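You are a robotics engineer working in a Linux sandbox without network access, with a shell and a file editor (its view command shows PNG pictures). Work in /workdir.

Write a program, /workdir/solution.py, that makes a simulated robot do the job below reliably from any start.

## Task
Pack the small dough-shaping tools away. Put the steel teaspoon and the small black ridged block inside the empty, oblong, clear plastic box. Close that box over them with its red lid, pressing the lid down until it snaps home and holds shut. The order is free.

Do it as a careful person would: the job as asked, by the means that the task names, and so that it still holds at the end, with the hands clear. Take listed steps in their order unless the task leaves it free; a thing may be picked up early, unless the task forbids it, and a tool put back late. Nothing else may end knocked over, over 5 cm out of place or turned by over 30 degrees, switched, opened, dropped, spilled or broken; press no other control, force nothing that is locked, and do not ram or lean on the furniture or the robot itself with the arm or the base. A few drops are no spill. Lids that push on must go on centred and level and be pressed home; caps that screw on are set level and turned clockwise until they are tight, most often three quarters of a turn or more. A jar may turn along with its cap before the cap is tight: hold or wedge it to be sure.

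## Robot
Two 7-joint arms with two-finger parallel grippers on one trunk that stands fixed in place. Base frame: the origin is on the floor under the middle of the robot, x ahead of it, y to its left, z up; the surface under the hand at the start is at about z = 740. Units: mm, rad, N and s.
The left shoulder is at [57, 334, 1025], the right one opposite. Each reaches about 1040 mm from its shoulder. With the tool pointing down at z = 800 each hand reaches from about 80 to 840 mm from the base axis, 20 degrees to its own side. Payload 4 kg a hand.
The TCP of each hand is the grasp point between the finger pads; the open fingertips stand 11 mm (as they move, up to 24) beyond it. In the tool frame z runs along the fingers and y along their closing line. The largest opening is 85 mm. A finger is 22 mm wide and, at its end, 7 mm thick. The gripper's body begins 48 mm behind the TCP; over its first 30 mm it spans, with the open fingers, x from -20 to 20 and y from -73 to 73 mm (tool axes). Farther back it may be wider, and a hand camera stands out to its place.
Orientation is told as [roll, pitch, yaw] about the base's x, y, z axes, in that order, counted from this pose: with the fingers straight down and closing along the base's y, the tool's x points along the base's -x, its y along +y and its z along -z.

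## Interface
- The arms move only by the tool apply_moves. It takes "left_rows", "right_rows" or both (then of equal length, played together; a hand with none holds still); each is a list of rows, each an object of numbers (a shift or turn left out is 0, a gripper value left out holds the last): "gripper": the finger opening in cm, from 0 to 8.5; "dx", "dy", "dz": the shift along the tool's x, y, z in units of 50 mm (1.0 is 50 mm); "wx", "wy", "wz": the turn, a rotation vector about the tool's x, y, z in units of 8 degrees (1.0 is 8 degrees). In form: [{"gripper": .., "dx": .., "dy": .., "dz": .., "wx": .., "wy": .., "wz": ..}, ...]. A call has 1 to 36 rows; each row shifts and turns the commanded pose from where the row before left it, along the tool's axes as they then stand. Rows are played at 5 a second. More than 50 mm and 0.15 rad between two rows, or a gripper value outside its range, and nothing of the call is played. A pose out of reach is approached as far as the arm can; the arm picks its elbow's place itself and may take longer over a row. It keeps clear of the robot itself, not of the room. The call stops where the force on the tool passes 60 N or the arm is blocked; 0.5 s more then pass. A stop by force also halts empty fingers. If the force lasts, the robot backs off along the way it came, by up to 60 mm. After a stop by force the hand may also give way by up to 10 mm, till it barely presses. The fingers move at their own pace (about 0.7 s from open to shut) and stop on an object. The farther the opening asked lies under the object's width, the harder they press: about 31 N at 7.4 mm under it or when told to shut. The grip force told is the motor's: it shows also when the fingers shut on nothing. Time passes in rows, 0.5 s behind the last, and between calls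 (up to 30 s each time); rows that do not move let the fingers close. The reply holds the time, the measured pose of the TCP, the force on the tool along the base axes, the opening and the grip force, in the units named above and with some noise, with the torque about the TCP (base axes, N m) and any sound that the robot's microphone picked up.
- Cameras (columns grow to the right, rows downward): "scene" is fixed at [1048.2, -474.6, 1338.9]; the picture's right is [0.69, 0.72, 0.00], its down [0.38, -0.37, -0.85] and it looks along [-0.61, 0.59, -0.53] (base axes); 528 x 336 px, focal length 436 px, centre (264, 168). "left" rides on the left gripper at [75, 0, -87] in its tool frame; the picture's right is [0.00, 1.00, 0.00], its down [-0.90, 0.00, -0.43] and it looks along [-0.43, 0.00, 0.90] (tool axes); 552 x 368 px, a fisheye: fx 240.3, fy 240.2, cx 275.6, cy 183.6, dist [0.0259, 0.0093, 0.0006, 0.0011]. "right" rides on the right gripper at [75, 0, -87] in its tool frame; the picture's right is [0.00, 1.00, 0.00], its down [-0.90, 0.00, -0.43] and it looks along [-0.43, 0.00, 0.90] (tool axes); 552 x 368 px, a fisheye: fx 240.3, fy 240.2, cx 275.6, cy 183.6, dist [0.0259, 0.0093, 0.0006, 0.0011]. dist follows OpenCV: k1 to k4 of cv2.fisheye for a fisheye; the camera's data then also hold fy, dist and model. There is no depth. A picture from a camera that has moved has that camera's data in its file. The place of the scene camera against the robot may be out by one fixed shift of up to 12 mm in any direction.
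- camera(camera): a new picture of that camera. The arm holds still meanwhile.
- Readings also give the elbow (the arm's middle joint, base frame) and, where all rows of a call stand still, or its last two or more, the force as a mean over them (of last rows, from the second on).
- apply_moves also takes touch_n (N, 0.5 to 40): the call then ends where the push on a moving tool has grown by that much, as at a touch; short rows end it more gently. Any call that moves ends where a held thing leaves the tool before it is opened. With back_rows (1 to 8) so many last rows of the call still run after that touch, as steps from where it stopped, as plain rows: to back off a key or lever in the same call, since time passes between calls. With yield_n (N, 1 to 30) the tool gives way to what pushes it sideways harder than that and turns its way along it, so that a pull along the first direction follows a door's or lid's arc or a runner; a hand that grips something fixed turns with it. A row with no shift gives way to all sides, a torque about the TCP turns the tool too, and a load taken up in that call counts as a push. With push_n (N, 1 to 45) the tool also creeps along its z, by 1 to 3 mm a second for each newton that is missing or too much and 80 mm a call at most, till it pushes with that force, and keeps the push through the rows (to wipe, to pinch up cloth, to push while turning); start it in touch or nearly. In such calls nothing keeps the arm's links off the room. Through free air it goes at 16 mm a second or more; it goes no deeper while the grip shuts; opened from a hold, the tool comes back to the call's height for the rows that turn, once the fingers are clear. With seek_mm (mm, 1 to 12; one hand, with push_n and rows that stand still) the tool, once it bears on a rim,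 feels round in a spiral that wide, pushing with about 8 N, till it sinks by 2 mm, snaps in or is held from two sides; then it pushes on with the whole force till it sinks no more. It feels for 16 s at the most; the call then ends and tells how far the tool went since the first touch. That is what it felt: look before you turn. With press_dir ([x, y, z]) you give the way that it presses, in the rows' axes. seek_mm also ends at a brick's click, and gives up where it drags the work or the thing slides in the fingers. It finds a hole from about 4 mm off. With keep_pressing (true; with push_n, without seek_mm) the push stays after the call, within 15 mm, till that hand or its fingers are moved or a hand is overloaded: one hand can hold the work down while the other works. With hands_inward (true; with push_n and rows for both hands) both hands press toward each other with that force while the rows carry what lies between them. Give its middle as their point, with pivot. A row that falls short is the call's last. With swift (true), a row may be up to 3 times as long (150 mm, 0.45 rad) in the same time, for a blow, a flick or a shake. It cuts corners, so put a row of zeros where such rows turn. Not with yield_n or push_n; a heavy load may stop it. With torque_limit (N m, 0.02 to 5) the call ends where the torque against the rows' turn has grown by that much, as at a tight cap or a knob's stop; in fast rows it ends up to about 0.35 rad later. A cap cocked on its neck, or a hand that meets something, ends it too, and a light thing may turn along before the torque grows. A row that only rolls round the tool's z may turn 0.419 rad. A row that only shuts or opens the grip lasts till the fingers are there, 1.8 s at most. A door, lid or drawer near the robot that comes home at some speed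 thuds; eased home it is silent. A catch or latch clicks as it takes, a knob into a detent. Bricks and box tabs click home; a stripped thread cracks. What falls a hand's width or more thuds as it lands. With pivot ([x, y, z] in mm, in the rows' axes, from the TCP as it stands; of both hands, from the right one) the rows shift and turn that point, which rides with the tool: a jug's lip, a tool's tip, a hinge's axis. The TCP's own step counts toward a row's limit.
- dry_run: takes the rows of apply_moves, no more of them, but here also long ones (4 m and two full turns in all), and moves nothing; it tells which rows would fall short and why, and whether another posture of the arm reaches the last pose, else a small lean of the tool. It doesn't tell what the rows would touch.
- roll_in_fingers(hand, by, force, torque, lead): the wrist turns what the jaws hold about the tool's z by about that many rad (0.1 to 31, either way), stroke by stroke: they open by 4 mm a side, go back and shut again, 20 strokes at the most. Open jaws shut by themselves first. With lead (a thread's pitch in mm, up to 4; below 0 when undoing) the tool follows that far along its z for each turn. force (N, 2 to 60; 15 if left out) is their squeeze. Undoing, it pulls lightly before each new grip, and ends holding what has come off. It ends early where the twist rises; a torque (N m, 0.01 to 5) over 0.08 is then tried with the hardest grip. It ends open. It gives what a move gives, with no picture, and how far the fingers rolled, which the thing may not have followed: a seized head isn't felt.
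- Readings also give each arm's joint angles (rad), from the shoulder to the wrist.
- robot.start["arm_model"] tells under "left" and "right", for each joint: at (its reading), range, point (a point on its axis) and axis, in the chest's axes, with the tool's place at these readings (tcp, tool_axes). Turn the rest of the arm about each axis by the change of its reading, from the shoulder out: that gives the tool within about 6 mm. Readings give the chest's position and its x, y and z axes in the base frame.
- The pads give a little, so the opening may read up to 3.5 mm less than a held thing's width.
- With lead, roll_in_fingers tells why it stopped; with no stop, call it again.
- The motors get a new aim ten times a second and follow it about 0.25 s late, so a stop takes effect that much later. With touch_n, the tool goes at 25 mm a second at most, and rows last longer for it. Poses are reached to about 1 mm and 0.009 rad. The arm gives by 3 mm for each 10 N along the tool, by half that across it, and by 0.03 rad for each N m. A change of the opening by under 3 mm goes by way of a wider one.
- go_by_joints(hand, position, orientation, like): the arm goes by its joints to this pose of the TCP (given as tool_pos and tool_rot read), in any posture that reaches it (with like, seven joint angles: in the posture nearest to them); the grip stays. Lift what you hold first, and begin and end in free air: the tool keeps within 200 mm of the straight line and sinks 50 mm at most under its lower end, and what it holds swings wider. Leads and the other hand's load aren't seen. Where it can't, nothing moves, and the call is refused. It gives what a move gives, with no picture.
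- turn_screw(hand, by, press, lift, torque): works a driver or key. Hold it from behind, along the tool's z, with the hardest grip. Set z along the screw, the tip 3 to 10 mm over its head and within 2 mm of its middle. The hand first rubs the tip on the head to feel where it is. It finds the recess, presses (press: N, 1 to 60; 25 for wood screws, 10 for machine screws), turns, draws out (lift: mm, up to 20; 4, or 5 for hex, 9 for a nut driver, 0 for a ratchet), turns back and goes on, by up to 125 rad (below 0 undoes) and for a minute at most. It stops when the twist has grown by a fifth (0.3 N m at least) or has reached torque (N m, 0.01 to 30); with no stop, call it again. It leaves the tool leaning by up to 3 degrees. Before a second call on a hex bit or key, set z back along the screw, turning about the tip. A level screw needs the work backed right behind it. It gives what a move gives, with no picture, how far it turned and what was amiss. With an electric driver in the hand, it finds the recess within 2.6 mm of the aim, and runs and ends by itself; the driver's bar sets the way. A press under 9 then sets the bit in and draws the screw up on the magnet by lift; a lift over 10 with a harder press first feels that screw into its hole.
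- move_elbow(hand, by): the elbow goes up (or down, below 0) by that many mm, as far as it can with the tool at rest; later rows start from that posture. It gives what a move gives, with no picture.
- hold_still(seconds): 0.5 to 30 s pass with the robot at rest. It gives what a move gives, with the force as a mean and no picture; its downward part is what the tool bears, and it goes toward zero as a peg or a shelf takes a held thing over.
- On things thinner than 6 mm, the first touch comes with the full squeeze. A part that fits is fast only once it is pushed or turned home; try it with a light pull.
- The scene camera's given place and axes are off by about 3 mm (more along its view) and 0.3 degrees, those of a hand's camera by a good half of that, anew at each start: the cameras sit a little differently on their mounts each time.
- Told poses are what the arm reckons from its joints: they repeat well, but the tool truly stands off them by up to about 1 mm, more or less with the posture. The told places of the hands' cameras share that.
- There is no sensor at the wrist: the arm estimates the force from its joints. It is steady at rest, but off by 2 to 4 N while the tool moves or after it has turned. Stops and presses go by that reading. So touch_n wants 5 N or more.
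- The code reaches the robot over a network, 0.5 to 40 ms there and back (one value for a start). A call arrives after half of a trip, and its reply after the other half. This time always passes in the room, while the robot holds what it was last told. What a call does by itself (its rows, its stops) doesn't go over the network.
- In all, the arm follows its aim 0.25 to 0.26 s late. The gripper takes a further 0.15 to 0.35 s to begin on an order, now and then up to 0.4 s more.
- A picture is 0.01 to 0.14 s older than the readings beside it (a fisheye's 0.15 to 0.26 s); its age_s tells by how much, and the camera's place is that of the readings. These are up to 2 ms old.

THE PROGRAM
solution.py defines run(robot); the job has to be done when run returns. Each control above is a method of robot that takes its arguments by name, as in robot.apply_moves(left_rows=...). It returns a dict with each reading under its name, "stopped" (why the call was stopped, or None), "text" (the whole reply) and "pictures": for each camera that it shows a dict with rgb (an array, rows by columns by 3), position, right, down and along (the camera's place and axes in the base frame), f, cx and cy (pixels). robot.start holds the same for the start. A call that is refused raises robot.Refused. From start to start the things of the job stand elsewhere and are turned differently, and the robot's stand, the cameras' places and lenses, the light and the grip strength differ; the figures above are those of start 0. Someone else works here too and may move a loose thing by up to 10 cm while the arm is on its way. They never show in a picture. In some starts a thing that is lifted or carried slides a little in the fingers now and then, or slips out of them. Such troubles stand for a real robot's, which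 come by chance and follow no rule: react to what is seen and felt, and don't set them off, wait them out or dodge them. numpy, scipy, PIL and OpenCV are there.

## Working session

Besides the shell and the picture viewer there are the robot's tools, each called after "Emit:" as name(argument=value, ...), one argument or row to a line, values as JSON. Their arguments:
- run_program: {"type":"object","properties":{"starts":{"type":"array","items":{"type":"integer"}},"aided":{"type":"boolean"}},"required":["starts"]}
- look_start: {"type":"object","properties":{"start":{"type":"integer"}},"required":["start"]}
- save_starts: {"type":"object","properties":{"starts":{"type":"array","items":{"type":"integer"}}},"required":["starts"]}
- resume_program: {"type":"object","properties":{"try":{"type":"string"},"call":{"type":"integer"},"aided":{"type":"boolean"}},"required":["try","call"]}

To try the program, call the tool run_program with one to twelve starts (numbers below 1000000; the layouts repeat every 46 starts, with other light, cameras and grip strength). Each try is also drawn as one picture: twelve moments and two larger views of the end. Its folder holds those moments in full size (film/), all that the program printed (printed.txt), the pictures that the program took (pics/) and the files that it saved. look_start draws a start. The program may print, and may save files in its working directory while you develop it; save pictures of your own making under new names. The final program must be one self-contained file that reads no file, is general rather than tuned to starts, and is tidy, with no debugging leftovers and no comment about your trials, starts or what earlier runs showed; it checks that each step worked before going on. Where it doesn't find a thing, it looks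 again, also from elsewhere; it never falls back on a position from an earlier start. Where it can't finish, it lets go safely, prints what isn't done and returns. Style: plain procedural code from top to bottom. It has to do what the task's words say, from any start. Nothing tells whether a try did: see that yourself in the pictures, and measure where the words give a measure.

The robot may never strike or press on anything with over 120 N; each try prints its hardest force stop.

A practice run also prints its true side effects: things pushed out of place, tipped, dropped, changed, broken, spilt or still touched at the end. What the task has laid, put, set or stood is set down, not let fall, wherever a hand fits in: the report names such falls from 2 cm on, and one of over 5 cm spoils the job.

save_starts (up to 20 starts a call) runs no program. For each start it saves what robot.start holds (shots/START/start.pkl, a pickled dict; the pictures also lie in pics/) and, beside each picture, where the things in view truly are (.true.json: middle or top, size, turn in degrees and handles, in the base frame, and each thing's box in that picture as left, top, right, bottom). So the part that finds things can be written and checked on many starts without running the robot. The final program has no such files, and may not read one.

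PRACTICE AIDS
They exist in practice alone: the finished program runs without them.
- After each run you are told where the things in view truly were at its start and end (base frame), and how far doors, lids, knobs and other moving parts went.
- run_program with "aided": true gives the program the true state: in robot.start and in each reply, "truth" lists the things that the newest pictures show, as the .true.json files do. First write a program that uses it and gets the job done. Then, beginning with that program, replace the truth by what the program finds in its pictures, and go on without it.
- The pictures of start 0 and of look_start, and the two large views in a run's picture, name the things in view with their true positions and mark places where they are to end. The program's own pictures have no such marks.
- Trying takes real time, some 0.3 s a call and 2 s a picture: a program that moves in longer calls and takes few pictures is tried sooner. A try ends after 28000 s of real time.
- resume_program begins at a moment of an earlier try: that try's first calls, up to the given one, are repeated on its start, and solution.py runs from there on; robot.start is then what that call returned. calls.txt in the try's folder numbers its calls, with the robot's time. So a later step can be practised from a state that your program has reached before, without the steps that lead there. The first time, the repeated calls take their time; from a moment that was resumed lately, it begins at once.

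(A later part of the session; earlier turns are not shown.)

```bash
cd /workdir && cat parts/f_plan.py
```

```text
# ---------------------------------------------------------------- planning

def footprint(kind, pose, margin=0.0):
    length, width, radius = SHAPE[kind]
    points = outline(length + 2 * margin, width + 2 * margin, radius + margin, 40)[0]
    return pose[0] + points @ turn(UP * yaw_of(pose))[:, :2].T


def gap(kind, pose, points):
    """How far points lie outside a thing's footprint (below 0: inside it)."""
    length, width, radius = SHAPE[kind]
    local = np.abs((points - pose[0]) @ turn(UP * yaw_of(pose))[:, :2]) - [length / 2 - radius, width / 2 - radius]
    return np.linalg.norm(np.maximum(local, 0), axis=-1) + np.minimum(local.max(-1), 0) - radius


def collides(pose, opening, things, margin=3.0):
    """Would the gripper touch one of these things? It may reach into the box."""
    points = pose[0] + gripper_points(opening) @ pose[1].T
    for kind, place in things.items():
        top = RIM + 12 if kind == "lid" and lid_leans() else place[0][2] + TOP[kind] - HEIGHT[kind]
        low = points[points[:, 2] < top + margin]
        distance = gap(kind, place, low)
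        if kind == "box":
            distance = np.maximum(distance, -distance - 4 - 0.14 * (RIM - low[:, 2]))
        if np.any(distance < margin):
            return True
    return False


def lid_is_on():
    return state["things"]["lid"][0][2] > RIM - 15


def lid_leans():
    """Has the lid come to lean against the box?"""
    things = state["things"]
    return not lid_is_on() and gap("box", things["box"], footprint("lid", things["lid"])).min() < -8


def others(kind):
    """The things that stand apart from this one."""
    together = {kind, "box"} if kind == "lid" and lid_is_on() else {kind}
    return {name: pose for name, pose in state["things"].items() if name not in together}


def distance_from(hand, pose):
    return np.hypot(*(pose[0] - shoulder(hand))[:2])


def nearest_hand(kind):
    return min(HANDS, key=lambda hand: distance_from(hand, state["things"][kind]))


def pinch_pose(kind, pose, pitch, flip, ground):
    """The fingers on the block's ends or across the spoon's handle, their tips just above the ground."""
    azimuth = yaw_of(pose) + np.pi * flip + (np.pi / 2 if kind == "block" else 0.0)
    axes = tool_axes(azimuth, pitch, azimuth)
    tips = np.r_[pose[0][:2], ground + 1.5 + 11 * abs(np.sin(pitch))]
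    return tips - tip_length(GRIP[kind][1]) * axes[:, 2], axes


def taking_pose(hand, kind, pitch, flip):
    pose = pinch_pose(kind, state["things"][kind], pitch, flip, TABLE)
    return pose if reachable(hand, pose) and not collides(pose, GRIP[kind][0], others(kind)) else None


def laying_pose(hand, kind, pitch, flip):
    """The most upright pose that lays a tool in the box, or None."""
    box = state["things"]["box"]
    ground = FLOOR + (13 if state["packed"] or kind == "spoon" else 0)
    if kind == "block":
        leans, shifts = (0.0, 0.09, 0.17, 0.25), [(0, 0, 0), (0, 8, 0), (0, -8, 0), (12, 0, 0), (-12, 0, 0)]
    else:
        leans, shifts = (0.0, 0.09, 0.17), [(0, 0, 1), (0, 0, 4), (0, 0, 7)]
    position, axes = pinch_pose(kind, box, pitch, flip, ground)
    tips = position + tip_length(GRIP[kind][1]) * axes[:, 2]
    for lean, shift in itertools.product(leans, shifts):
        swing = turn(np.cross(heading(bearing(hand, box[0])), UP) * lean)
        pose = tips + swing @ (position - tips) + box[1] @ shift + UP * 20 * lean, swing @ axes
        if reachable(hand, raised(pose, RIM + 5 - ground)) and not collides(pose, GRIP[kind][2], {"box": box}):
            return pose
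    return None


def packing_plan(kind):
    """The easiest (hand, pitch, flip on the table, flip in the box) to pack a thing, or None."""
    plans = []
    for hand, pitch, flip, box_flip in itertools.product(HANDS, PITCHES, (0, 1), (0, 1)):
        poses = taking_pose(hand, kind, pitch, flip), laying_pose(hand, kind, pitch, box_flip)
        if None not in poses:
            level = pinch_pose(kind, state["things"]["box"], pitch, box_flip, FLOOR)
            lean = Rotation.from_matrix(level[1].T @ poses[1][1]).magnitude()
            cost = abs(pitch) + 2 * lean + 0.05 * sum(abs(wrist_roll(hand, pose)) for pose in poses)
            plans.append((cost, hand, pitch, flip, box_flip))
    return min(plans)[1:] if plans else None


def tab_pose(lid, distance):
    """The hand square to the lid, at that distance from its middle on the tab's side."""
    return compose(lid, (np.array([-distance, 0, 10]), LID_IN_HAND[1]))


def can_take_lid(hand, lid, spare=0.0):
    poses = [tab_pose(lid, 87), tab_pose(lid, 106)]
    return (all(reachable(hand, raised(pose, 20), spare) for pose in poses)
            and not any(collides(pose, GRIP["lid"][0], others("lid"), 3 + spare) for pose in poses))


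def hook_poses(direction, in_hand=LID_IN_HAND):
    """The lid goes down nose up before the box, hooks its near end and swings level over it."""
    hook = np.array([-82, 0, -8.5])
    stages = [(-22, 25, 22), (-22, -4, 22)] + [(2 + 4 * s, -4 - 2.5 * s, 22 * (1 - s)) for s in np.linspace(0, 1, 11)]
    poses = []
    for ahead, height, tilt in stages:
        axes = turn(UP * direction) @ turn([0, -np.radians(tilt), 0])
        middle = state["things"]["box"][0] + heading(direction) * (ahead - 81) + UP * height - axes @ hook
        poses.append(compose((middle, axes), inverse(in_hand)))
    return poses


def hook_direction(hand):
    """The way along the box in which this hand can put the lid on, or None."""
    box = state["things"]["box"]
    direction = yaw_of(box) + np.pi * (np.cos(yaw_of(box) - bearing(hand, box[0])) < 0)
    return direction if reachable(hand, hook_poses(direction)[-1]) else None


def side_views(hand, direction):
    """Poses from which the camera sees the box past the held lid, with the lid over the table; the handiest first."""
    poses = [view_pose(hand, state["things"]["box"][0], 235, direction + spin, (-0.25, side, 1))
             for spin in np.radians([0, 30, -30, 60, -60, 90, -90]) for side in (1.0, -1.0)]
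    poses = [pose for pose in poses if pose and pose[1][2, 2] < -0.97 and on_table(
        footprint("lid", compose(pose, LID_IN_HAND), 30.0)).all()]
    return sorted(poses, key=lambda pose: np.linalg.norm(pose[0] - state["aim"][hand][0])
                  + 200 * abs(wrap(swing_and_azimuth(pose[1])[1] - direction)))


def hands_for(kind):
    """The hands that can bring a thing into or onto the box where it stands."""
    if kind == "lid":
        return [hand for hand in HANDS if hook_direction(hand) is not None]
    return [hand for hand in HANDS
            if any(laying_pose(hand, kind, pitch, flip) for pitch in PITCHES for flip in (0, 1))]


def on_table(points, overhang=0.0):
    return (points[..., 0] > near_edge() - overhang) & (points[..., 1] > -420) & (points[..., 1] < 600)


def seen_bare(points):
    chart = state["chart"]
    cells = np.moveaxis((points[..., :2] - chart["corner"]) / chart["cell"], -1, 0)
    return ndimage.map_coordinates(chart["bare"], cells, order=1) > 0.3


def has_room(kind, shifts):
    """For each shift of a thing: would it lie on bare table there, clear of the others?"""
    edge = footprint(kind, state["things"][kind], 6.0)
    points = edge + shifts[..., None, :]
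    overhang = -15.0 if kind in TOOLS else 12.0
    room = on_table(points, overhang).sum(-1) >= on_table(edge, overhang).sum()
    for name, pose in others(kind).items():
        room &= gap(name, pose, points).min(-1) > min(8.0, gap(name, pose, edge).min() - 0.5)
    taken = on_table(points, -10.0) & ~seen_bare(points)
    for name, pose in state["things"].items():
        taken &= gap(name, pose, points) > 25
    return room & (taken.sum(-1) <= 2)


def free_place(hand):
    """The pose nearest the box in which this hand can lay the spoon down, whichever end it holds; or None."""
    offsets = sorted(lattice(600, 600, 31, 31), key=np.linalg.norm)
    for offset, yaw in itertools.product(offsets, np.arange(4) * np.pi / 2):
        place = state["things"]["box"][0] + [*offset, 0], turn(UP * yaw)
        points = place[0] + lattice(270, 50, 28, 3) @ place[1][:, :2].T
        pose = pinch_pose("spoon", place, 0.0, 0, TABLE)
        if (reachable(hand, raised(pose, 80)) and on_table(points).all() and seen_bare(points).mean() > 0.95
                and all(gap(name, other, points).min() > 50 for name, other in others("spoon").items())):
            return pose
    return None


def rim_plan(crossing, deep):
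    """The most upright (hand, pose, opening) to pinch the spoon over the rim or, deep, just inside it; or None."""
    centre, axes = state["things"]["box"]
    inward = centre + axes[:, 0] * np.clip((crossing - centre) @ axes[:, 0], -35, 35) - crossing
    yaw = np.arctan2(inward[1], inward[0])
    insets, ground, opening = ((14, 20, 26), RIM - 19, 36.0) if deep else ((0,), RIM, 70.0)
    for inset, pitch, hand, flip in itertools.product(insets, PITCHES, HANDS, (0, 1)):
        pose = pinch_pose("spoon", (crossing + inset * heading(yaw), turn(UP * yaw)), pitch, flip, ground)
        if (reachable(hand, raised(pose, 30)) and not collides(pose, opening, others("spoon"), 1.0)
                and free_place(hand) is not None):
            return hand, pose, opening
    return None


def pressing_plan(kind, shift):
    """The most upright (hand, pose, opening) to press on a thing and slide it that far, or None.

    A block that has not followed the fingertips, as with its ridges down, is raked from behind instead.
    """
    centre, axes = state["things"][kind]
    trailing = -shift / max(np.linalg.norm(shift), 1.0)
    point, opening = {"block": (centre + 6 * UP, 0.0), "spoon": (centre + 46 * axes[:, 0] - 4 * UP, 0.0),
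                      "lid": (centre + 5.5 * UP + 18 * trailing * lid_is_on(), 40.0 * shift.any())}[kind]
    if kind in state["to rake"]:
        point, opening = centre - 7 * UP + trailing * (np.abs(trailing @ axes) @ [30, 14, 0] + 14), 20.0
    tips = block_points((-11, -opening / 2 - 8, tip_length(opening)), (11, opening / 2 + 8, tip_length(opening)), 99)
    steps = np.linspace(0, 1, 2 + int(np.linalg.norm(shift) / 25))
    for lean, hand, aside in itertools.product(np.radians(np.arange(0, 65, 4)), HANDS, (0, 0.4, -0.4)):
        towards = bearing(hand, point) + aside
        tool = tool_axes(towards, lean, towards)
        corners = tips @ tool.T
        position = point - corners[corners[:, 2] < corners[:, 2].min() + 1].mean(0)
        if (all(reachable(hand, (position + shift * s + UP * 30, tool)) for s in (0, 1))
                and not any(collides((position + shift * s, tool), opening, others(kind)) for s in steps)):
            return hand, (position, tool), opening
    return None


def carrying_plan(shift):
    """The most upright (hand, pose) to pinch a wall of the box where it is straight and carry it that far, or None."""
    spots = [(x, y, 0.0) for x in (0, 25, -25, 48, -48) for y in (41, -41)]
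    spots += [(x, y, np.pi / 2) for y in (0, 12, -12) for x in (77, -77)]
    walls = [compose(state["things"]["box"], (np.array([x, y, 0]), turn(UP * yaw))) for x, y, yaw in spots]
    for pitch, sign, wall, hand, flip in itertools.product(np.arange(0, 1.2, 0.16), (1, -1), walls, HANDS, (0, 1)):
        position, axes = pinch_pose("box", wall, sign * pitch, flip, RIM)
        pose = position + axes[:, 2] * min(26 / np.cos(pitch), 32), axes
        if (all(reachable(hand, (pose[0] + shift * s + UP * 30, pose[1])) for s in (0, 1))
                and not collides(pose, GRIP["box"][0], state["things"], 1.0)):
            return hand, pose
    return None


def shortest_shift(kind, suits, detour):
    """The shortest straight shift of a thing to a place that suits, or None.

    With `detour` it may instead be the first leg of a way round what lies between.
    """
    centre, axes = state["things"][kind]
    plan = carrying_plan if kind == "box" else functools.partial(pressing_plan, kind)
    if suits((centre, axes)) or not plan(np.zeros(3)):
        return None
    shifts = np.stack(np.meshgrid(np.arange(-405, 151, 15), np.arange(-450, 451, 15), 0.0, indexing="ij"), -1)[:, :, 0]
    lengths = np.linalg.norm(shifts, axis=-1)
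    room = has_room(kind, shifts)
    way_left = np.full(room.shape, np.inf)
    way_left[room] = [0.0 if suits((centre + shift, axes)) else np.inf for shift in shifts[room]]
    for _ in range(80 * detour):
        way_left = np.where(room, np.minimum(way_left, ndimage.minimum_filter(way_left, 3) + 1), np.inf)
    nearer = way_left < way_left[lengths == 0]
    for shift in shifts[nearer][np.argsort((40 * way_left + lengths)[nearer])]:
        if has_room(kind, np.outer(np.linspace(0, 1, 30), shift)).all() and plan(shift):
            return shift
    return None


def suits_taking(kind, hands, pose):
    """Could one of these hands take the thing if it lay there?"""
    if kind == "lid":
        return any(can_take_lid(hand, pose, 10.0) for hand in hands)
    return (any(distance_from(hand, pose) < 690 for hand in hands)
            and all(gap(name, place, pose[0]) > 85 for name, place in others(kind).items()))


def suits_box(kind, hand, distance, clearance, box):
    """Would the box stand that near to the hand there, and that clear of the thing?"""
    return distance_from(hand, box) < distance and all(
        gap("box", box, footprint(name, pose)).min() > (clearance if name == kind else 30)
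        for name, pose in others("box").items())


def rearranging_plan(kinds):
    """The (thing, shift) that best brings one of these things and the box into one hand's reach."""
    wishes = [(kind, functools.partial(suits_taking, kind, hands_for(kind))) for kind in kinds
              if not (kind == "lid" and lid_leans())]
    for (distance, clearance), kind in itertools.product(((705, 100), (705, 50), (735, 30)), kinds):
        wishes.append(("box", functools.partial(suits_box, kind, nearest_hand(kind), distance, clearance)))
    for hand, kind in itertools.product(HANDS, kinds):
        if not hands_for(kind):
            wishes.append(("box", functools.partial(suits_box, kind, hand, 705, 30)))
    for detour, (kind, suits) in itertools.product((False, True), wishes):
        shift = shortest_shift(kind, suits, detour)
        if shift is not None:
            return kind, shift
    raise Setback("no hand can bring the " + " or the ".join(kinds) + " to the box")
```

```bash
cd /workdir && cat parts/g_task.py
```

```text
# ---------------------------------------------------------------- handling

def touch(kind, shift):
    """Set the fingertips on a thing. Returns the hand, and its pose there."""
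    plan = pressing_plan(kind, shift)
    if plan is None:
        raise Setback(f"no hand gets at the {kind}")
    hand, pose, opening = plan
    travel(hand, within_reach(hand, raised(pose, max(40.0, 845 - pose[0][2]))))
    set_opening(hand, opening)
    height = touch_down(hand, pose, 20, 10)
    if height is None or not -9 < height < 18:
        raise Setback(f"the fingertips missed the {kind}")
    return hand, raised(pose, height)


def slide(kind, shift):
    """Press on a thing with the fingertips and slide it over the table. Returns the hand."""
    hand, pose = touch(kind, shift)
    pressed = raised(pose, 4 if kind in state["to rake"] else -4)
    move(hand, [pressed], step=4.0)
    move(hand, [(pressed[0] + shift, pressed[1])], step=8.0)
    rise(hand)
    return hand


def grip(hand, kind, home):
    """Shut the fingers on a thing. After a setback it is set down again, with the hand at `home`."""
    set_opening(hand, 0.0)
    in_hand = compose(inverse(state["aim"][hand]), state["things"][kind])
    state["held"] = {"hand": hand, "kind": kind, "home": home, "in hand": in_hand}


def check_hold():
    hand, kind = state["held"]["hand"], state["held"]["kind"]
    width = float(reading(hand, "grip_width"))
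    if not -4.5 < width - GRIP[kind][1] < 5 or reading(hand, "grasp_force") < 5:
        raise Setback(f"the {kind} is not in the grip, which reads {width:.1f} mm")


def take(hand, kind, pose):
    travel(hand, within_reach(hand, raised(pose, 80)), height=845.0)
    set_opening(hand, GRIP[kind][0])
    if (touch_down(hand, pose, 25) or 0) > 3:
        raise Setback(f"the fingers landed on the {kind}")
    if kind == "box":
        check_wall(hand)
    grip(hand, kind, pose)
    check_hold()


def release():
    """Open the holding hand, and note where that leaves the thing."""
    held, state["held"] = state["held"], None
    hand, kind = held["hand"], held["kind"]
    place = compose(measured(hand), held["in hand"])
    state["things"][kind] = np.r_[place[0][:2], HEIGHT[kind]], turn(UP * yaw_of(place))
    set_opening(hand, min(OPEN, max(GRIP[kind][2], float(reading(hand, "grip_width")) + 8)))


def let_go():
    """Set down what a hand holds, and raise the hands."""
    held = state["held"]
    if held:
        hand, home = held["hand"], held["home"]
        try:
            if reading(hand, "grip_width") > 0.5 and np.linalg.norm(state["aim"][hand][0] - home[0]) > 5:
                rise(hand)
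                travel(hand, within_reach(hand, raised(home, 70)), step=25.0)
                touch_down(hand, home, 45)
        except Setback as setback:
            print(f"While setting the {held['kind']} down: {setback}")
        release()
    for hand in HANDS:
        if state["aim"][hand][0][2] < 840:
            rise(hand)


def carry_box(shift):
    """Pinch a wall of the box and carry it, just off the table. Returns the hand."""
    hand, pose = carrying_plan(shift)
    take(hand, "box", pose)
    end = pose[0] + shift, pose[1]
    move(hand, [raised(pose, 8), raised(end, 8), end], step=8.0)
    release()
    rise(hand)
    return hand


def shift_thing(kind, shift):
    """Carry the open box, or slide another thing, and look where it has got to."""
    before = state["things"][kind]
    hand = carry_box(shift) if kind == "box" else slide(kind, shift)
    state["things"][kind] = before[0] + shift, before[1]
    try:
        look_closely(hand, kind)
    finally:
        if kind == "block" and (state["things"][kind][0] - before[0]) @ shift < 0.4 * shift @ shift:
            state["to rake"].add(kind)


def rearrange(kinds):
    """Shift one of these things, or the box, so that one hand reaches both."""
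    kind = rearranging_plan(kinds)[0]
    if look_closely(nearest_hand(kind), kind):
        shift_thing(*rearranging_plan(kinds))


def lift_off_rim(crossing):
    """Pinch at the spoon where it crosses the box's rim and, if that catches it, lay it on the table."""
    plan = rim_plan(crossing, deep=state["rim tries"] % 2 == 1)
    state["rim tries"] += 1
    if plan is None:
        return
    hand, pose, opening = plan
    travel(hand, within_reach(hand, raised(pose, 60)))
    set_opening(hand, opening)
    touch_down(hand, pose, 30)
    home = free_place(hand)
    state["things"]["spoon"] = pose
    grip(hand, "spoon", home)
    if reading(hand, "grip_width") > 0.5:
        travel(hand, within_reach(hand, raised(home, 160)), height=930.0, step=25.0)
        touch_down(hand, home, 80)
    release()


# ---------------------------------------------------------------- the job

def find_at_box(kind):
    """Look for a tool in the box, beside it and on its rim. True if it turns up; inside, it counts as packed."""
    things = state["things"]
    hand = min(state["busy"] or HANDS, key=lambda hand: distance_from(hand, things["box"]))
    inside, breaks = False, []
    for spin in (0.0, 1.2, -1.2, 0.0):
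        picture = look_closely(hand, "box", bearing(hand, things["box"][0]) + spin)
        if picture is None:
            continue
        beside = spot(kind, picture)
        if beside is not None:
            things[kind] = beside
            return True
        inside = inside or shows_in_box(kind, picture)
        breaks.append(rim_breaks(picture))
        if inside and (kind == "block" or np.min(breaks, axis=0).max() < 0.15):
            break
    else:
        if kind == "spoon" and breaks and state["rim tries"] < 4:
            lasting = ndimage.uniform_filter1d(np.min(breaks, axis=0), 7, mode="wrap")
            if lasting.max() > 0.09:
                lift_off_rim(rim_band()[0, lasting.argmax()])
                raise Setback("the spoon has caught on the rim")
    if inside:
        del things[kind]
        state["packed"].append(kind)
    return inside


def find_again(kind):
    """Look for a thing that has gone: at the box and round its last place.

    The next time the whole table is searched, and then the box is drawn nearer to show what lies behind it.
    """
    last, box = state["things"][kind], state["things"]["box"]
    searches = state["searches"][kind] = state["searches"].get(kind, 0) + 1
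    by_the_box = kind in state["taken"] and gap("box", box, last[0]) < 150
    if not (by_the_box and find_at_box(kind)):
        if kind in TOOLS and searches == 3:
            shift = shortest_shift("box", lambda place: place[0][0] < box[0][0] - 70, False)
            if shift is not None:
                shift_thing("box", shift)
        survey([kind], area_round(last, 350) if searches == 1 else AREA)
    del state["searches"][kind]


def take_stock():
    """Find the things at first, and later whatever may have moved."""
    unknown = [kind for kind in SHAPE if kind not in state["things"] and kind not in state["packed"]]
    if unknown:
        survey(unknown)
        return
    for kind in ("lid", "box", *TOOLS):
        if kind in state["packed"] or (kind == "box" and lid_is_on()):
            continue
        try:
            look_closely(nearest_hand(kind), kind)
        except Setback:
            find_again(kind)


def hover_over_box(hand, kind, pitch, flip):
    """Carry a tool over the box and look at the box again. Returns the pose that lays the tool in."""
    for back, height in ((25, 845), (40, 885), (55, 945), (40, 885)):
        pose = laying_pose(hand, kind, pitch, flip)
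        if pose is None:
            raise Setback("the box is out of reach")
        behind = pose[0] - back * heading(swing_and_azimuth(pose[1])[1])
        travel(hand, within_reach(hand, (np.r_[behind[:2], height], pose[1])), height=845.0, step=25.0)
        check_hold()
        before, found = state["things"]["box"], spot("box", look(hand))
        if found is not None:
            state["things"]["box"] = found
            pose = laying_pose(hand, kind, pitch, flip)
            if pose is not None and apart(before, found) < 12:
                return pose
    raise Setback("the box is not where it was")


def put_in(kind, hand, pitch, flip, box_flip):
    """Take a tool from the table and lay it in the box."""
    steady = look_closely(hand, kind, swing_and_azimuth(taking_pose(hand, kind, pitch, flip)[1])[1])
    pose = taking_pose(hand, kind, pitch, flip)
    if not steady or pose is None:
        return
    take(hand, kind, pose)
    state["taken"].add(kind)
    rise(hand)
    check_hold()
    pose = hover_over_box(hand, kind, pitch, box_flip)
    move(hand, [within_reach(hand, raised(pose, 840 - pose[0][2]))], step=15.0)
    height = touch_down(hand, pose, 825 - pose[0][2], 4)
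    check_hold()
    if (height or 0) > 24:
        raise Setback(f"the {kind} did not go down into the box")
    release()
    rise(hand)
    find_at_box(kind)
    if kind not in state["packed"]:
        raise Setback(f"the {kind} does not lie in the box")


def pack_tools():
    """One round at getting the tools into the box; True once both lie there."""
    left = [kind for kind in TOOLS if kind not in state["packed"]]
    for kind in left:
        plan = packing_plan(kind)
        if plan is not None:
            put_in(kind, *plan)
            return False
    if left:
        rearrange(sorted(left, key=lambda kind: state["things"][kind][0][0]))
    return not left


def take_lid(hand):
    """Square the lid by a push on its tab, then pinch the tab's side edges."""
    lid = state["things"]["lid"]
    travel(hand, within_reach(hand, raised(tab_pose(lid, 106), 80)), height=850.0)
    set_opening(hand, 40.0)
    if touch_down(hand, tab_pose(lid, 106), 25) is not None:
        raise Setback("the fingers met something beside the lid")
    move(hand, [tab_pose(lid, 91), tab_pose(lid, 93)], step=2.5)
    set_opening(hand, GRIP["lid"][0])
    pose = tab_pose(lid, 87.5)
    move(hand, [pose], step=2.0)
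    state["things"]["lid"] = compose(pose, LID_IN_HAND)
    state["snapped"] = False
    grip(hand, "lid", pose)
    check_hold()


def look_past_lid(hand, direction):
    """With the lid in the hand, make sure that the box still stands where it was measured."""
    views = side_views(hand, direction)[:2]
    for view in views:
        travel(hand, view, height=865.0, step=25.0)
        found = spot("box", look(hand))
        if found is not None and apart(found, state["things"]["box"]) < 14:
            return
    if views:
        raise Setback("the box is not where it was")


def lay_lid(hand):
    """Take the lid from the table and hook it onto the box."""
    things = state["things"]
    measure(hand, "box")
    measure(hand, "lid")
    direction = hook_direction(hand)
    if direction is None or not can_take_lid(hand, things["lid"]):
        return
    take_lid(hand)
    state["lid home"] = hand, state["held"]["home"]
    first_sight = lid_in_hand(hand)
    if apart(first_sight, LID_IN_HAND) > 8:
        raise Setback("the fingers hold the lid askew")
    move(hand, [raised(state["aim"][hand], 20)], step=5.0)
    look_past_lid(hand, direction)
    travel(hand, raised(hook_poses(direction)[0], 25), height=865.0, step=25.0)
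    check_hold()
    in_hand = compose(compose(lid_in_hand(hand), inverse(first_sight)), LID_IN_HAND)
    poses = hook_poses(direction, in_hand)
    move(hand, poses[:1], step=15.0)
    move(hand, poses[1:2], step=8.0)
    move(hand, poses[2:], step=3.0)
    check_hold()
    height = touch_down(hand, poses[-1], 0, 12)
    if height is None or height > 3:
        raise Setback("the lid does not sit on the box")
    release()
    pushed = 7 * heading(direction)  # the hook takes the box along a little
    things["lid"] = things["box"][0] + pushed, turn(UP * direction)
    move(hand, [(poses[-1][0] - 12 * heading(direction), poses[-1][1])], step=4.0)
    rise(hand)


def press_lid():
    """Press on the middle of the lid, harder and harder. True if it snaps home."""
    hand, pose = touch("lid", np.zeros(3))
    for depth in (8, 14, 20, 26):
        follow(hand, [raised(pose, -depth)], step=3.0)
        if state["snapped"]:
            break
    rise(hand)
    return state["snapped"]


def take_lid_off():
    """Lift a lid that sits badly off the box, and lay it back on the table."""
    hand, home = state["lid home"]
    measure(hand, "lid")
    take_lid(hand)
    state["held"]["home"] = home
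    raise Setback("the lid did not snap")


def shut_box():
    """One round at shutting the box; True once the lid has snapped home."""
    if not lid_is_on():
        able = [hand for hand in hands_for("lid") if can_take_lid(hand, state["things"]["lid"])]
        if able and not lid_leans():
            lay_lid(able[-1])
        else:
            rearrange(["lid"])
    elif look_closely(nearest_hand("lid"), "lid") and lid_is_on():
        if press_lid():
            return True
        take_lid_off()
    return False


def return_box():
    """One round at sliding the shut box back to where it first stood; True once it is there."""
    if not look_closely(nearest_hand("lid"), "lid"):
        return False
    way_back = (state["box home"] - state["things"]["lid"][0]) * [1, 1, 0]
    distance = np.linalg.norm(way_back)
    if distance >= 25:
        shift_thing("lid", way_back * (1 - 10 / distance))
    return distance < 25


def persist(name, step):
    """Go through the rounds of a step, taking stock after each setback. True once the step is done."""
    setbacks = 0
    for _ in range(25):
        try:
            if state["unsure"]:
                take_stock()
                state["unsure"] = False
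            if step():
                return True
        except (Setback, state["robot"].Refused) as setback:
            print(f"While {name}: {setback}")
            let_go()
            state["unsure"] = True
            setbacks += 1
            if setbacks == 10:
                break
    return False


def put_hands_away():
    for hand in list(state["busy"]):
        rest(hand)
    return True


def run(robot):
    chest = np.array(robot.start["chest position"])
    state.update({"robot": robot, "reply": robot.start, "things": {}, "unsure": True, "tint": {},
                  "packed": [], "held": None, "snapped": False, "doubted": [],
                  "taken": set(), "searches": {}, "to rake": set(), "rim tries": 0,
                  "busy": set(HANDS), "opening": dict.fromkeys(HANDS, OPEN),
                  "shoulder": {hand: chest + robot.start["arm_model"][hand]["point"][1] for hand in HANDS}})
    state["aim"] = {hand: measured(hand) for hand in HANDS}
    to_do = {"putting the spoon and the block in the box": pack_tools,
             "shutting the box": shut_box,
             "sliding the box back": return_box}
    for name, step in list(to_do.items()):
        if not persist(name, step):
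            print("Not done:", "; ".join(to_do))
            break
        del to_do[name]
    state["unsure"] = False
    persist("drawing the hands back", put_hands_away)
```

```bash
cd /workdir && cat parts/e_look.py; cat build.sh dev/resume.sh
```

```text
# ---------------------------------------------------------------- looking

def snapshot(hand):
    picture = state["robot"].camera(camera=hand)["pictures"][hand]
    return prepare(hand, picture, measured(hand), float(reading(hand, "grip_width")))


def look(hand):
    """A new picture from a hand. What it shows of the bare table goes into the chart."""
    picture = snapshot(hand)
    if state["held"]:
        cover(picture, BULK[state["held"]["kind"]], compose(measured(hand), state["held"]["in hand"]))
    view = layers(picture, TABLE)
    chart = state.setdefault("chart", dict(corner=view["corner"], cell=view["cell"], bare=0.0, wood=0.0, seen=0.0))
    chart["bare"] = np.maximum(chart["bare"], cv2.medianBlur(view["seen"] - view["thing"], 5))
    chart["wood"] = chart["wood"] + view["wood"]
    chart["seen"] = chart["seen"] + view["seen"]
    return picture


def near_edge():
    """The x at which the table begins."""
    chart = state["chart"]
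    share = chart["wood"][:, 100:-100].sum(1) / (chart["seen"][:, 100:-100].sum(1) + 50)
    return chart["corner"][0] + chart["cell"] * np.argmax(share > 0.7 * share.max())


def survey(kinds, area=AREA):
    """Look over the whole table for these things, and again from elsewhere while one is missing."""
    best = {}
    for lanes, height in (({"right": -170, "left": 300}, 1000), ({"left": 450, "right": -20}, 940),
                          ({"right": -300, "left": 130}, 940)):
        for hand, y in lanes.items():
            for x, lean in ((600, 0.0), (720, 0.17), (820, 0.42)):
                travel(hand, within_reach(hand, (np.array([x, y, height], float), tool_axes(0.0, lean))))
                set_opening(hand, OPEN)
                picture = look(hand)
                for kind in kinds:
                    score, pose = locate(kind, picture, area)
                    distance = np.inf if pose is None else np.linalg.norm((pose[0] - picture["position"])[:2])
                    if distance < 420:
                        score -= 0.0003 * distance
                        best[kind] = max(best.get(kind, (-1, None)), (score, pose), key=lambda found: found[0])
        state["things"].update({kind: found[1] for kind, found in best.items()})
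        if len(best) == len(kinds):
            return
    raise Setback("can't find the " + " or the ".join(kind for kind in kinds if kind not in best))


def spot(kind, picture):
    """The thing's pose in a picture, near where it was last seen; None if it isn't there."""
    before = state["things"][kind]
    pose = locate(kind, picture, area_round(before, 220))[1]
    if pose is None:
        return None
    if kind == "box" and apart(before, pose) < 120:
        state.setdefault("box home", before[0])  # its first place that a second look bears out
    if kind in ("block", "box") and pose[1][:, 0] @ before[1][:, 0] < 0:
        return pose[0], pose[1] @ turn(UP * np.pi)
    return pose


def hidden_share(kind, view):
    """How much of a tool the box hides from the camera of a hand in this pose."""
    eye = view[0] + view[1] @ CAMERA_AT
    points = footprint(kind, state["things"][kind], 4.0)
    at_rim = points + (eye - points) * (RIM - TABLE) / (eye[2] - TABLE)
    return np.mean(gap("box", state["things"]["box"], at_rim) < 0)


def close_views(hand, kind, azimuth):
    """Two near views of a thing, from the side `azimuth` unless the box is in the way, and one from farther off."""
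    target = state["things"][kind][0]
    towards = bearing(hand, target)
    roll = 0.0 if azimuth is None else wrap(azimuth - towards)
    spins, sight = [roll, roll - np.copysign(0.7, roll)], (-0.2, 0.0, 1.0)
    if kind in TOOLS:
        spins, sight = spins + [0.0, 0.7, -0.7, 1.4, -1.4, 2.1, -2.1], (-0.35, 0.0, 1.0)
    views = [view for view in (view_pose(hand, target, 210, towards + spin, sight) for spin in spins) if view]
    if kind in TOOLS:
        views.sort(key=functools.partial(hidden_share, kind))
    return views[:2], view_pose(hand, target, 300, towards, sight)


def look_closely(hand, kind, azimuth=None):
    """Note where a thing is now. Returns the picture if it showed it well, about where it was thought to be."""
    before = state["things"][kind]
    near, far = close_views(hand, kind, azimuth)
    for view in filter(None, near + [far]):
        travel(hand, view)
        set_opening(hand, OPEN)
        picture = look(hand)
        found = spot(kind, picture)
        if found is not None:
            state["things"][kind] = found
            if view is far:
                return picture if kind in TOOLS and apart(before, found) < 12 else None
            return picture if apart(before, found) < 35 else None
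    raise Setback(f"the {kind} is out of sight")


def measure(hand, kind):
    """Place the lid or the box finely: two opposite views cancel the camera's own offset."""
    towards = bearing(hand, state["things"][kind][0])
    side = np.copysign(np.pi / 2, wrist_roll(hand, state["aim"][hand]))
    views = []
    for azimuth in (towards + side, towards - side):
        if not look_closely(hand, kind, azimuth):
            raise Setback(f"the {kind} is not where it was")
        views.append(state["things"][kind])
    (centre, axes), (other_centre, other_axes) = views
    spin = Rotation.from_matrix(axes.T @ other_axes).as_rotvec()
    if np.linalg.norm(centre - other_centre) > 12 or np.linalg.norm(spin) > 0.08:
        raise Setback(f"the two views of the {kind} disagree")
    state["things"][kind] = (centre + other_centre) / 2, axes @ turn(spin / 2)


def check_wall(hand):
    """Before a pinch that would twist the box if it had moved, see that it hasn't. Each place is doubted but once."""
    box, doubted = state["things"]["box"], state["doubted"]
    found, share = fit_edges("box", snapshot(hand), box)
    if (share < 0.3 or apart(found, box) > 12) and all(apart(place, box) > 12 for place in doubted):
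        doubted.append(box)
        raise Setback("the box is not where it was")


def lid_in_hand(hand):
    """The held lid's pose in the tool frame, as the hand's camera sees it."""
    picture, tool = snapshot(hand), measured(hand)
    fits = [fit_edges("lid", picture, compose(tool, compose((np.zeros(3), turn([0, -droop, 0])), LID_IN_HAND)))
            for droop in (0.0, 0.15, 0.3)]
    pose, share = max(fits, key=lambda fit: fit[1])
    if share < 0.3:
        raise Setback("the lid sits askew in the hand")
    return compose(inverse(tool), pose)
#!/bin/bash
# ./build.sh | ./build.sh debug | ./build.sh debug "['drop lid near']" SEED
cd /workdir; cat parts/*.py > solution.py
[ "$1" = debug ] && cat dev/debug_tail.py >> solution.py
[ -n "$2" ] && sed "s/os_faults = FAULTLIST/$2/; s/+ SEED/+ ${3:-0}/" dev/faults.py >> solution.py
python -c "import ast;ast.parse(open('/workdir/solution.py').read())" && wc -l solution.py
#!/bin/bash
# dev/resume.sh "['block']" ["python line"] : debug build for resume_program, with these tools packed
cd /workdir; ./build.sh debug
cat >> solution.py <<PY

_stock0 = take_stock
def take_stock():
    if not state['things']:
        state['packed'] = list($1); state['opening'] = dict.fromkeys(HANDS); $2
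    return _stock0()
PY
```

```bash
cd /workdir; sed -n 108,135p runs/071_start175/calls.txt | cut -c1-200; ls runs/071_start175/pics | sed -n 1,400p | tr '\n' ' ' | cut -c1-1500; cat dev/debug_tail.py; cat dev/faults.py
```

```text
108 211.8 s apply_moves
109 212.9 s apply_moves
110 214.7 s apply_moves
111 214.7 s camera
112 216.1 s apply_moves
113 219.1 s apply_moves
114 220.5 s apply_moves
115 222.8 s apply_moves
116 223.9 s apply_moves
117 223.9 s camera
118 226.3 s apply_moves
119 226.3 s camera
120 228.6 s apply_moves
121 228.6 s camera
122 231.5 s apply_moves
123 234.6 s apply_moves
124 234.6 s camera
125 238.3 s apply_moves
126 242.0 s apply_moves
127 242.1 s camera
128 243.9 s apply_moves
129 246.0 s apply_moves
130 247.1 s apply_moves
131 249.2 s apply_moves
132 250.7 s apply_moves
133 252.2 s apply_moves
134 253.7 s apply_moves
135 253.7 s camera
000_left.json 000_left.png 000_right.json 000_right.png 000_scene.json 000_scene.png 005_right.json 005_right.png 007_right.json 007_right.png 010_right.json 010_right.png 014_left.json 014_left.png 017_left.json 017_left.png 020_left.json 020_left.png 024_right.json 024_right.png 030_right.json 030_right.png 040_right.json 040_right.png 044_left.json 044_left.png 063_right.json 063_right.png 068_left.json 068_left.png 070_left.json 070_left.png 072_left.json 072_left.png 075_left.json 075_left.png 077_left.json 077_left.png 087_left.json 087_left.png 096_left.json 096_left.png 098_left.json 098_left.png 108_left.json 108_left.png 117_left.json 117_left.png 120_right.json 120_right.png 123_right.json 123_right.png 125_right.json 125_right.png 127_right.json 127_right.png 138_right.json 138_right.png 144_right.json 144_right.png 147_right.json 147_right.png 149_right.json 149_right.png 152_left.json 152_left.png 156_right.json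 156_right.png 165_right.json 165_right.png 168_left.json 168_left.png 172_right.json 172_right.png 180_right.json 180_right.png 184_left.json 184_left.png 187_right.json 187_right.png 196_right.json 196_right.png 199_left.json 199_left.png 202_right.json 202_right.png 211_right.json 211_right.png 214_left.json 214_left.png 218_right.json 218_right.png 226_right.json 226_right.png 230_left.json 230_left.png 233_right.json 233_right.png 242_right.json 242_right.png 245_left.json 245_left.png 248_right.json 248_right.png 257_right.json 257_right.png 260_lef


# ================================================================ DEBUG WRAPPER
import json, time, pickle
np.set_printoptions(precision=1, suppress=True, linewidth=200)
_N = {'block': 'small ridged block', 'spoon': 'teaspoon', 'lid': 'lid', 'box': 'food box'}
_T = {}; _LOG = []
def _truth(r):
    for t in r.get('truth') or []:
        if 'centre' in t: _T[t['name']] = t
def _err(kind, pose):
    t = _T.get(_N[kind])
    if pose is not None and t is None: return f"{kind} at {pose[0]} yaw {np.degrees(yaw_of(pose)):.0f}"
    if pose is None or t is None: return f"{kind} None (true {t and t['centre']})"
    m = 360 if kind in ('spoon', 'lid') else 180
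    return f"{kind} at {pose[0]} yaw {np.degrees(yaw_of(pose)):.0f} err {(pose[0]-t['centre'])[:2]} {(np.degrees(yaw_of(pose))-t['yaw']+m/2)%m-m/2:.1f} truez {t['centre'][2]} tilt {t['tilt']}"
class _R:
    def __init__(s, r): s.r = r; s.start = r.start; s.Refused = r.Refused; s.n = 0; _truth(r.start)
    def __getattr__(s, name):
        f = getattr(s.r, name)
        def g(**kw):
            s.n += 1
            r = f(**kw); _truth(r)
            heard = [l for l in r['text'].split('\n') if 'heard' in l or 'sound' in l]
            h = 'left' if 'left_rows' in kw else 'right'
            if r.get('stopped') or heard: print(f"      #{s.n} t={r.get('clock')} {h} stop={str(r['stopped']).replace('the force on the tool changed by as much as was asked','TOUCH').split(';')[0][11:90]} {heard} F={r[h+'_contact_force']} w={r[h+'_grip_width']}")
            if name == 'camera':
                h = kw['camera']
                _LOG.append(dict(n=s.n, hand=h, truth=dict(_T), pos=list(reading(h,'tool_pos')), rot=list(reading(h,'tool_rot')), width=float(reading(h,'grip_width')), held=state['held'] and [state['held']['kind'], state['held']['in hand'][0].tolist(), state['held']['in hand'][1].tolist()], things={k: [v[0].tolist(), v[1].tolist()] for k, v in state['things'].items()}))
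                json.dump(_LOG, open('log.json', 'w'))
            return r
        return g
def _wrap(name, after):
    f = globals()[name]
    def g(*a, **k):
        r = f(*a, **k); after(r, *a, **k); return r
    globals()[name] = g
def _p(*a): print(f"  #{state['robot'].n}", *a)
_wrap('survey', lambda r, kinds, *a: [_p('survey', _err(k, state['things'][k])) for k in kinds] + [_p('edge', near_edge())])
_wrap('spot', lambda r, kind, p: _p('spot', _err(kind, r)))
_wrap('measure', lambda r, hand, kind: _p('MEASURE', hand, _err(kind, state['things'][kind])))
_wrap('packing_plan', lambda r, kind: r and _p('plan', kind, r))
_wrap('rearranging_plan', lambda r, kinds: _p('rearrange', kinds, r))
_wrap('lid_in_hand', lambda r, hand: _p('in hand', r[0], np.degrees(Rotation.from_matrix(r[1]@LID_IN_HAND[1].T).as_rotvec()), 'F', reading(hand,'contact_force'), 'dz %.1f'%(measured(hand)[0][2]-state['aim'][hand][0][2]), 'lid z %.1f'%compose(measured(hand),r)[0][2], _err('lid',compose(measured(hand),r))))
_wrap('shift_thing', lambda r, kind, s: _p('shifted', kind, s))
_wrap('touch', lambda r, kind, s: _p('touch', kind, r[0], 'lean %.0f' % np.degrees(np.arccos(min(1,-r[1][1][2, 2])))))
_wrap('touch_down', lambda r, hand, *a: _p('touch_down', r, 'z %.1f' % measured(hand)[0][2], 'w', reading(hand, 'grip_width')))
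_wrap('grip', lambda r, hand, kind, p: _p('grip', hand, kind, reading(hand, 'grip_width')))
_wrap('shut_box', lambda r: lid_leans() and _p('LEANS'))
_wrap('rim_breaks', lambda r, p: _p('rim breaks %.2f at %d' % (r.max(), r.argmax())))
_wrap('rim_plan', lambda r, c, deep: _p('rim plan', c, deep, r and (r[0], r[1][0])))
_wrap('release', lambda r: _p('released', [measured(h)[0] for h in state['busy']]))
_wrap('shows_in_box', lambda r, kind, p: _p('in box', kind, r))
import builtins
_OUT = []
def print(*a):
    line = ' '.join(str(x) for x in a); _OUT.append(line); open('trace.txt', 'a').write(line + '\n')
    if not line.startswith('  ') or 'left the tool' in line or 'thud' in line: builtins.print(line.strip()[:200])
def _flush(): pass
_run = run
def run(robot):
    t0 = time.process_time()
    _run(_R(robot))
    _flush()
    print('END clock', state['reply'].get('clock'), 'calls', state['robot'].n, 'cpu %.0f' % (time.process_time() - t0))


# ================================================================ FAULT INJECTION (practice only)
_FAULTS = os_faults = FAULTLIST
_rng = None; _F = {}
_run2 = run
def run(robot):
    global _rng
    _rng = np.random.default_rng(int(robot.start['pictures']['scene']['rgb'][::7, ::7].sum()) + SEED)
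    _F.update(name=_FAULTS[_rng.integers(len(_FAULTS))], left=1, u=_rng.random())
    _run2(robot)
def _offset(kind, lo, hi):
    a, d = _rng.uniform(0, 2*np.pi), _rng.uniform(lo, hi)
    v = heading(a) * d; p = state['things'][kind]
    state['things'][kind] = p[0] + v, p[1]
    _F['left'] -= 1; print(f"FAULT #{state['robot'].n} {_F['name']}: {kind} believed off by {v @ p[1]} (own axes)")
_play = play
def play(hand, rows, **o):
    h = state['held']
    if _F['left'] and h and _F['name'].startswith('drop ' + h['kind']) and len(rows) > 1 and measured(hand)[0][2] > 785:
        goal = state['aim'][hand]; now = measured(hand)
        d = [gap('box', state['things']['box'], compose((now[0] + (goal[0]-now[0])*s, goal[1] if s > .5 else now[1]), h['in hand'])[0]) for s in np.linspace(0, 1, len(rows))]
        limit = {'rim': -30 + 45*_F['u'], 'near': -30 + 80*_F['u'], 'far': 60 + 150*_F['u']}[_F['name'].split()[2]]
        hit = [i for i, v in enumerate(d) if v < limit]
        if hit:
            i = max(0, hit[0] - 1); rows = [dict(r) for r in rows]; rows[i]['gripper'] = min(8.5, GRIP[h['kind']][1]/10 + 2.5)
            _F['left'] -= 1; print(f"FAULT #{state['robot'].n} {_F['name']} at gap {d[hit[0]]:.0f}")
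            _play(hand, rows[:i+3], **o); _play(hand, [{}]*3); _play(hand, [{'gripper': 0}])
            state['aim'][hand] = measured(hand)
            return 'the held thing left the tool (injected)'
    return _play(hand, rows, **o)
_hover = hover_over_box
def hover_over_box(hand, kind, pitch, flip):
    pose = _hover(hand, kind, pitch, flip)
    if _F['left'] and _F['name'] == 'box off ' + kind:
        before = state['things']['box'][0]; _offset('box', 25, 100)
        return pose[0] + state['things']['box'][0] - before, pose[1]
    return pose
_past = look_past_lid
def look_past_lid(hand, direction):
    _past(hand, direction)
    if _F['left'] and _F['name'] == 'box off lid': _offset('box', 15, 100)
    if _F['left'] and _F['name'] == 'box nudged lid': _offset('box', 5, 14)
_take_lid = take_lid
def take_lid(hand):
    if _F['left'] and _F['name'] == 'lid off': _offset('lid', 10, 70)
    return _take_lid(hand)
_take = take
def take(hand, kind, pose):
    if _F['left'] and _F['name'] == kind + ' off':
        before = state['things'][kind][0]; _offset(kind, 12, 50); pose = pose[0] + state['things'][kind][0] - before, pose[1]
    return _take(hand, kind, pose)
```

```bash
cd /workdir && sed -n 170,320p parts/d_vision.py
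```

```text
    return (np.maximum(on_wood, on_mat) * (1 - mean("seen", inside) + mean("grey", inside)) ** 2
            * ramp(mean("seen", rim), 0.3, 0.75))


def blank_the_known(view, picture, height):
    """Take the floor, the box and the lid out of a plan view, so that a tool right beside them shows.

    Slender steel stays over the floor, as the spoon's handle may stand out beyond the table.
    """
    cells = np.moveaxis(np.indices(view["seen"].shape), 0, -1) * view["cell"] + view["corner"]
    points = np.dstack([cells, np.full(view["seen"].shape, height)])
    sights = (picture["position"] - points) / (picture["position"][2] - height)
    floor = points[..., 0] < near_edge() + 4
    view["thing"][floor] = 0.0
    view["steel"][floor] = cv2.morphologyEx(view["steel"], cv2.MORPH_TOPHAT, disc(18, view["cell"]))[floor]
    for kind in {"box", "lid"} & set(state["things"]):
        for level in np.linspace(0, TOP[kind] - height, 4):
            taper = 0.14 * (RIM - height - level) if kind == "box" else 0.0
            known = gap(kind, state["things"][kind], points + sights * level) < 4 - taper
            view["thing"][known] = view["steel"][known] = 0.0


def search(kind, picture, area, height):
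    """The best likeness of a thing in a picture, and its place (x, y, yaw)."""
    layer, core, least, full_turn = {"block": ("steel", 10, 0.7, np.pi), "spoon": ("steel", 3, 0.3, 2 * np.pi),
                                     "lid": ("red", 50, 0.7, np.pi), "box": ("grey", 70, 0.65, np.pi)}[kind]
    view = layers(picture, height, area)
    if kind in TOOLS and state["things"]:
        blank_the_known(view, picture, height)
    share, seen = (cv2.blur(view[name], (1 + core // 2,) * 2) for name in (layer, "seen"))
    likely = share > least * np.maximum(seen, 0.4)
    spots = (np.argwhere(likely[::2, ::2]) * 2 * view["cell"] + view["corner"])[:30000]
    if not len(spots):
        return 0.0, None
    yaws = np.arange(0, full_turn, np.radians(5))
    scores = np.array([likeness(kind, view, np.c_[spots, np.full(len(spots), yaw)]) for yaw in yaws])
    best_yaws, best_spots = np.unravel_index(np.argsort(-scores, axis=None)[:12], scores.shape)
    steps = np.array(list(itertools.product(range(-3, 4), repeat=3))) * [1, 1, 0.02]
    places = np.concatenate([place + steps for place in np.c_[spots[best_spots], yaws[best_yaws]]])
    best = places[np.argmax(likeness(kind, view, places))]
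    scores = likeness(kind, view, best + steps)
    weights = np.exp((scores - scores.max()) / 0.02)
    return float(scores.max()), best + weights @ steps / weights.sum()


def fit_edges(kind, picture, pose):
    """Move the pose of the lid or the box till its outline lies on the picture's edges.

    Returns the pose and the share of the outline that was found there.
    """
    top, bottom, contrast, tilt_cost = {"lid": (5.0, -8.5, 0.08, 10.0), "box": (0.0, -2.0, 0.04, 1e4)}[kind]
    points, normals = (np.c_[v, np.zeros(96)] for v in outline(*SHAPE[kind], 96))
    colours = (picture["rgb"] + 4.0) / np.exp(picture["wood"])
    signal = redness(colours) if kind == "lid" else colours[..., 1].astype(np.float32)
    costs = np.array([0.1, 0.1, 0.1 if kind == "lid" else 3.0, tilt_cost, tilt_cost, 1.0])
    centre, axes = pose
    for span in (9, 9, 5, 3, 3):
        eye = (picture["position"] - centre) @ axes
        facing = np.sum((eye - points) * normals, axis=1)
        edge = points + np.outer(np.where(facing > 0, bottom, top), UP)
        across = normals - np.outer(facing / (eye[2] - edge[:, 2]), UP)
        levers = np.c_[across, np.cross(edge, across)]
        offsets = np.arange(-span - 1, span + 1.1, 0.25)
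        pixels = project(picture, centre + (edge[:, None] + offsets[:, None] * normals[:, None]) @ axes.T)
        profiles = cv2.remap(signal, pixels, None, cv2.INTER_CUBIC)
        if kind == "box":
            profiles[profiles[:, -1] > np.exp(picture["mat"] - 0.3)] *= -1  # over the mat it is the darker side
        slopes = -4 * ndimage.gaussian_filter1d(profiles, 3, axis=1, order=1)[:, 4:-4]
        found = offsets[4:-4][slopes.argmax(1)]
        good = cv2.remap(picture["clear"], pixels, None, cv2.INTER_NEAREST).all(1) & (slopes.max(1) > contrast)
        if good.sum() < 20:
            return pose, 0.0
        step = optimize.least_squares(lambda s: np.r_[levers[good] @ s - found[good], s * costs],
                                      np.zeros(6), loss="cauchy", f_scale=span / 6, x_scale="jac").x
        centre, axes = centre + axes @ step[:3], axes @ turn(step[3:])
    return (centre, axes), float(np.mean(good * np.exp(-(levers @ step - found) ** 2)))


def locate(kind, picture, area=AREA):
    """The likeness and the pose of a thing in a picture; the pose is None where it isn't seen."""
    heights = [HEIGHT[kind]] + ([RIM] if kind == "lid" else [])
    above = 4.0 if kind == "lid" else 0.0
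    score, place, height = max((search(kind, picture, area, h + above) + (h,) for h in heights),
                               key=lambda found: found[0])
    if score < LEAST_LIKENESS[kind]:
        return score, None
    pose = np.r_[place[:2], height], turn(UP * place[2])
    if kind in ("lid", "box"):
        # With its ends hidden or over the mat, the box may fit better where it was last seen.
        guesses = [pose, state["things"][kind]] if kind == "box" and kind in state["things"] else [pose]
        pose, share = max((fit_edges(kind, picture, guess) for guess in guesses), key=lambda fit: fit[1])
        if share < 0.25:
            return score, None
    if kind == "box":
        pose = np.r_[pose[0][:2], RIM], turn(UP * yaw_of(pose))
    if kind == "lid":
        # The lid's x runs from the tab to the far end; on the table the tab props its own end up.
        height = height if pose[1][2, 2] > 0.965 else HEIGHT[kind]
        lying = height < RIM or "lid" not in state["things"]
        if pose[1][:, 0] @ (UP if lying else -state["things"]["lid"][1][:, 0]) > 0:
            pose = pose[0], pose[1] @ turn(UP * np.pi)
        pose = np.r_[pose[0][:2], height], turn(UP * yaw_of(pose)) @ turn([0, 0.055 * (height < RIM), 0])
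    return score, pose


def shows_in_box(kind, picture):
    """Does a tool stand out anywhere on the floor of the box?

    The spoon's bowl is streaked. The block has a sharp outline, and is darker or bluer than the floor.
    """
    box = state["things"]["box"]
    colours, valid = plan_view(picture, FLOOR + 12, area_round(box, 130), 1.0)
    red, light, blue = np.moveaxis(cv2.GaussianBlur(colours, None, 0.7), -1, 0)
    if kind == "block":
        spots, yaws = lattice(80, 44, 21, 12), np.arange(0, np.pi, 0.13)
        inside, around = lattice(52, 20, 9, 4), outline(72, 40, 8, 32)[0]
    else:
        spots, yaws = lattice(24, 40, 9, 11), np.add.outer([0, np.pi], np.linspace(-0.3, 0.3, 7)).ravel()
        inside, around = lattice(32, 18, 7, 4, 48), outline(58, 42, 20, 32)[0] + [48, 0]
    places = [[*centre, yaw_of(box) + yaw] for centre in box[0][:2] + spots @ box[1][:2, :2].T for yaw in yaws]

    def level(signal, points, percent):
        view = dict(signal=(signal * valid).astype(np.float32), corner=box[0][:2] - 130, cell=1.0)
        return np.percentile(under(view, "signal", places, points), percent, axis=1)

    def contrast(signal):
        return np.maximum(0, level(signal, inside, 25) - level(signal, around, 55))

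    if kind == "spoon":
        streaks = cv2.dilate(cv2.morphologyEx(light, cv2.MORPH_BLACKHAT, disc(7, 1.0)), disc(9, 1.0))
        return contrast(streaks).max() > 0.07
    tint = cv2.GaussianBlur(blue - red - 0.15 * np.minimum(light, np.median(light[70:190, 70:190])), None, 2)
    edges = cv2.morphologyEx(cv2.morphologyEx(light, cv2.MORPH_OPEN, disc(6, 1.0)), cv2.MORPH_GRADIENT, disc(6, 1.0))
    sharpness = level(edges, outline(*SHAPE["block"], 40)[0], 12)
    return np.max(sharpness + 0.4 * contrast(-light) + 1.5 * contrast(tint)) > 0.11


def rim_band():
    """Rings of points just inside the box's rim, the outermost first."""
    centre, axes = state["things"]["box"]
    points, normals = outline(*SHAPE["box"], 220)
    return centre + (points - np.arange(5, 17)[:, None, None] * normals) @ axes[:, :2].T


def rim_breaks(picture):
    """All round the box: how plainly something lies across the even band inside its rim."""
    colours, valid = colours_at(picture, rim_band())
    odd = colours - ndimage.median_filter(colours, (1, 45, 1), mode="wrap")
    odd = (np.abs(odd.mean(-1)) + 2 * np.abs(odd[..., 0] - odd[..., 2])) * valid
    across = ndimage.maximum_filter1d(odd, 5, mode="wrap").min(0)
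    return ndimage.maximum_filter1d(across, 5, mode="wrap")
```

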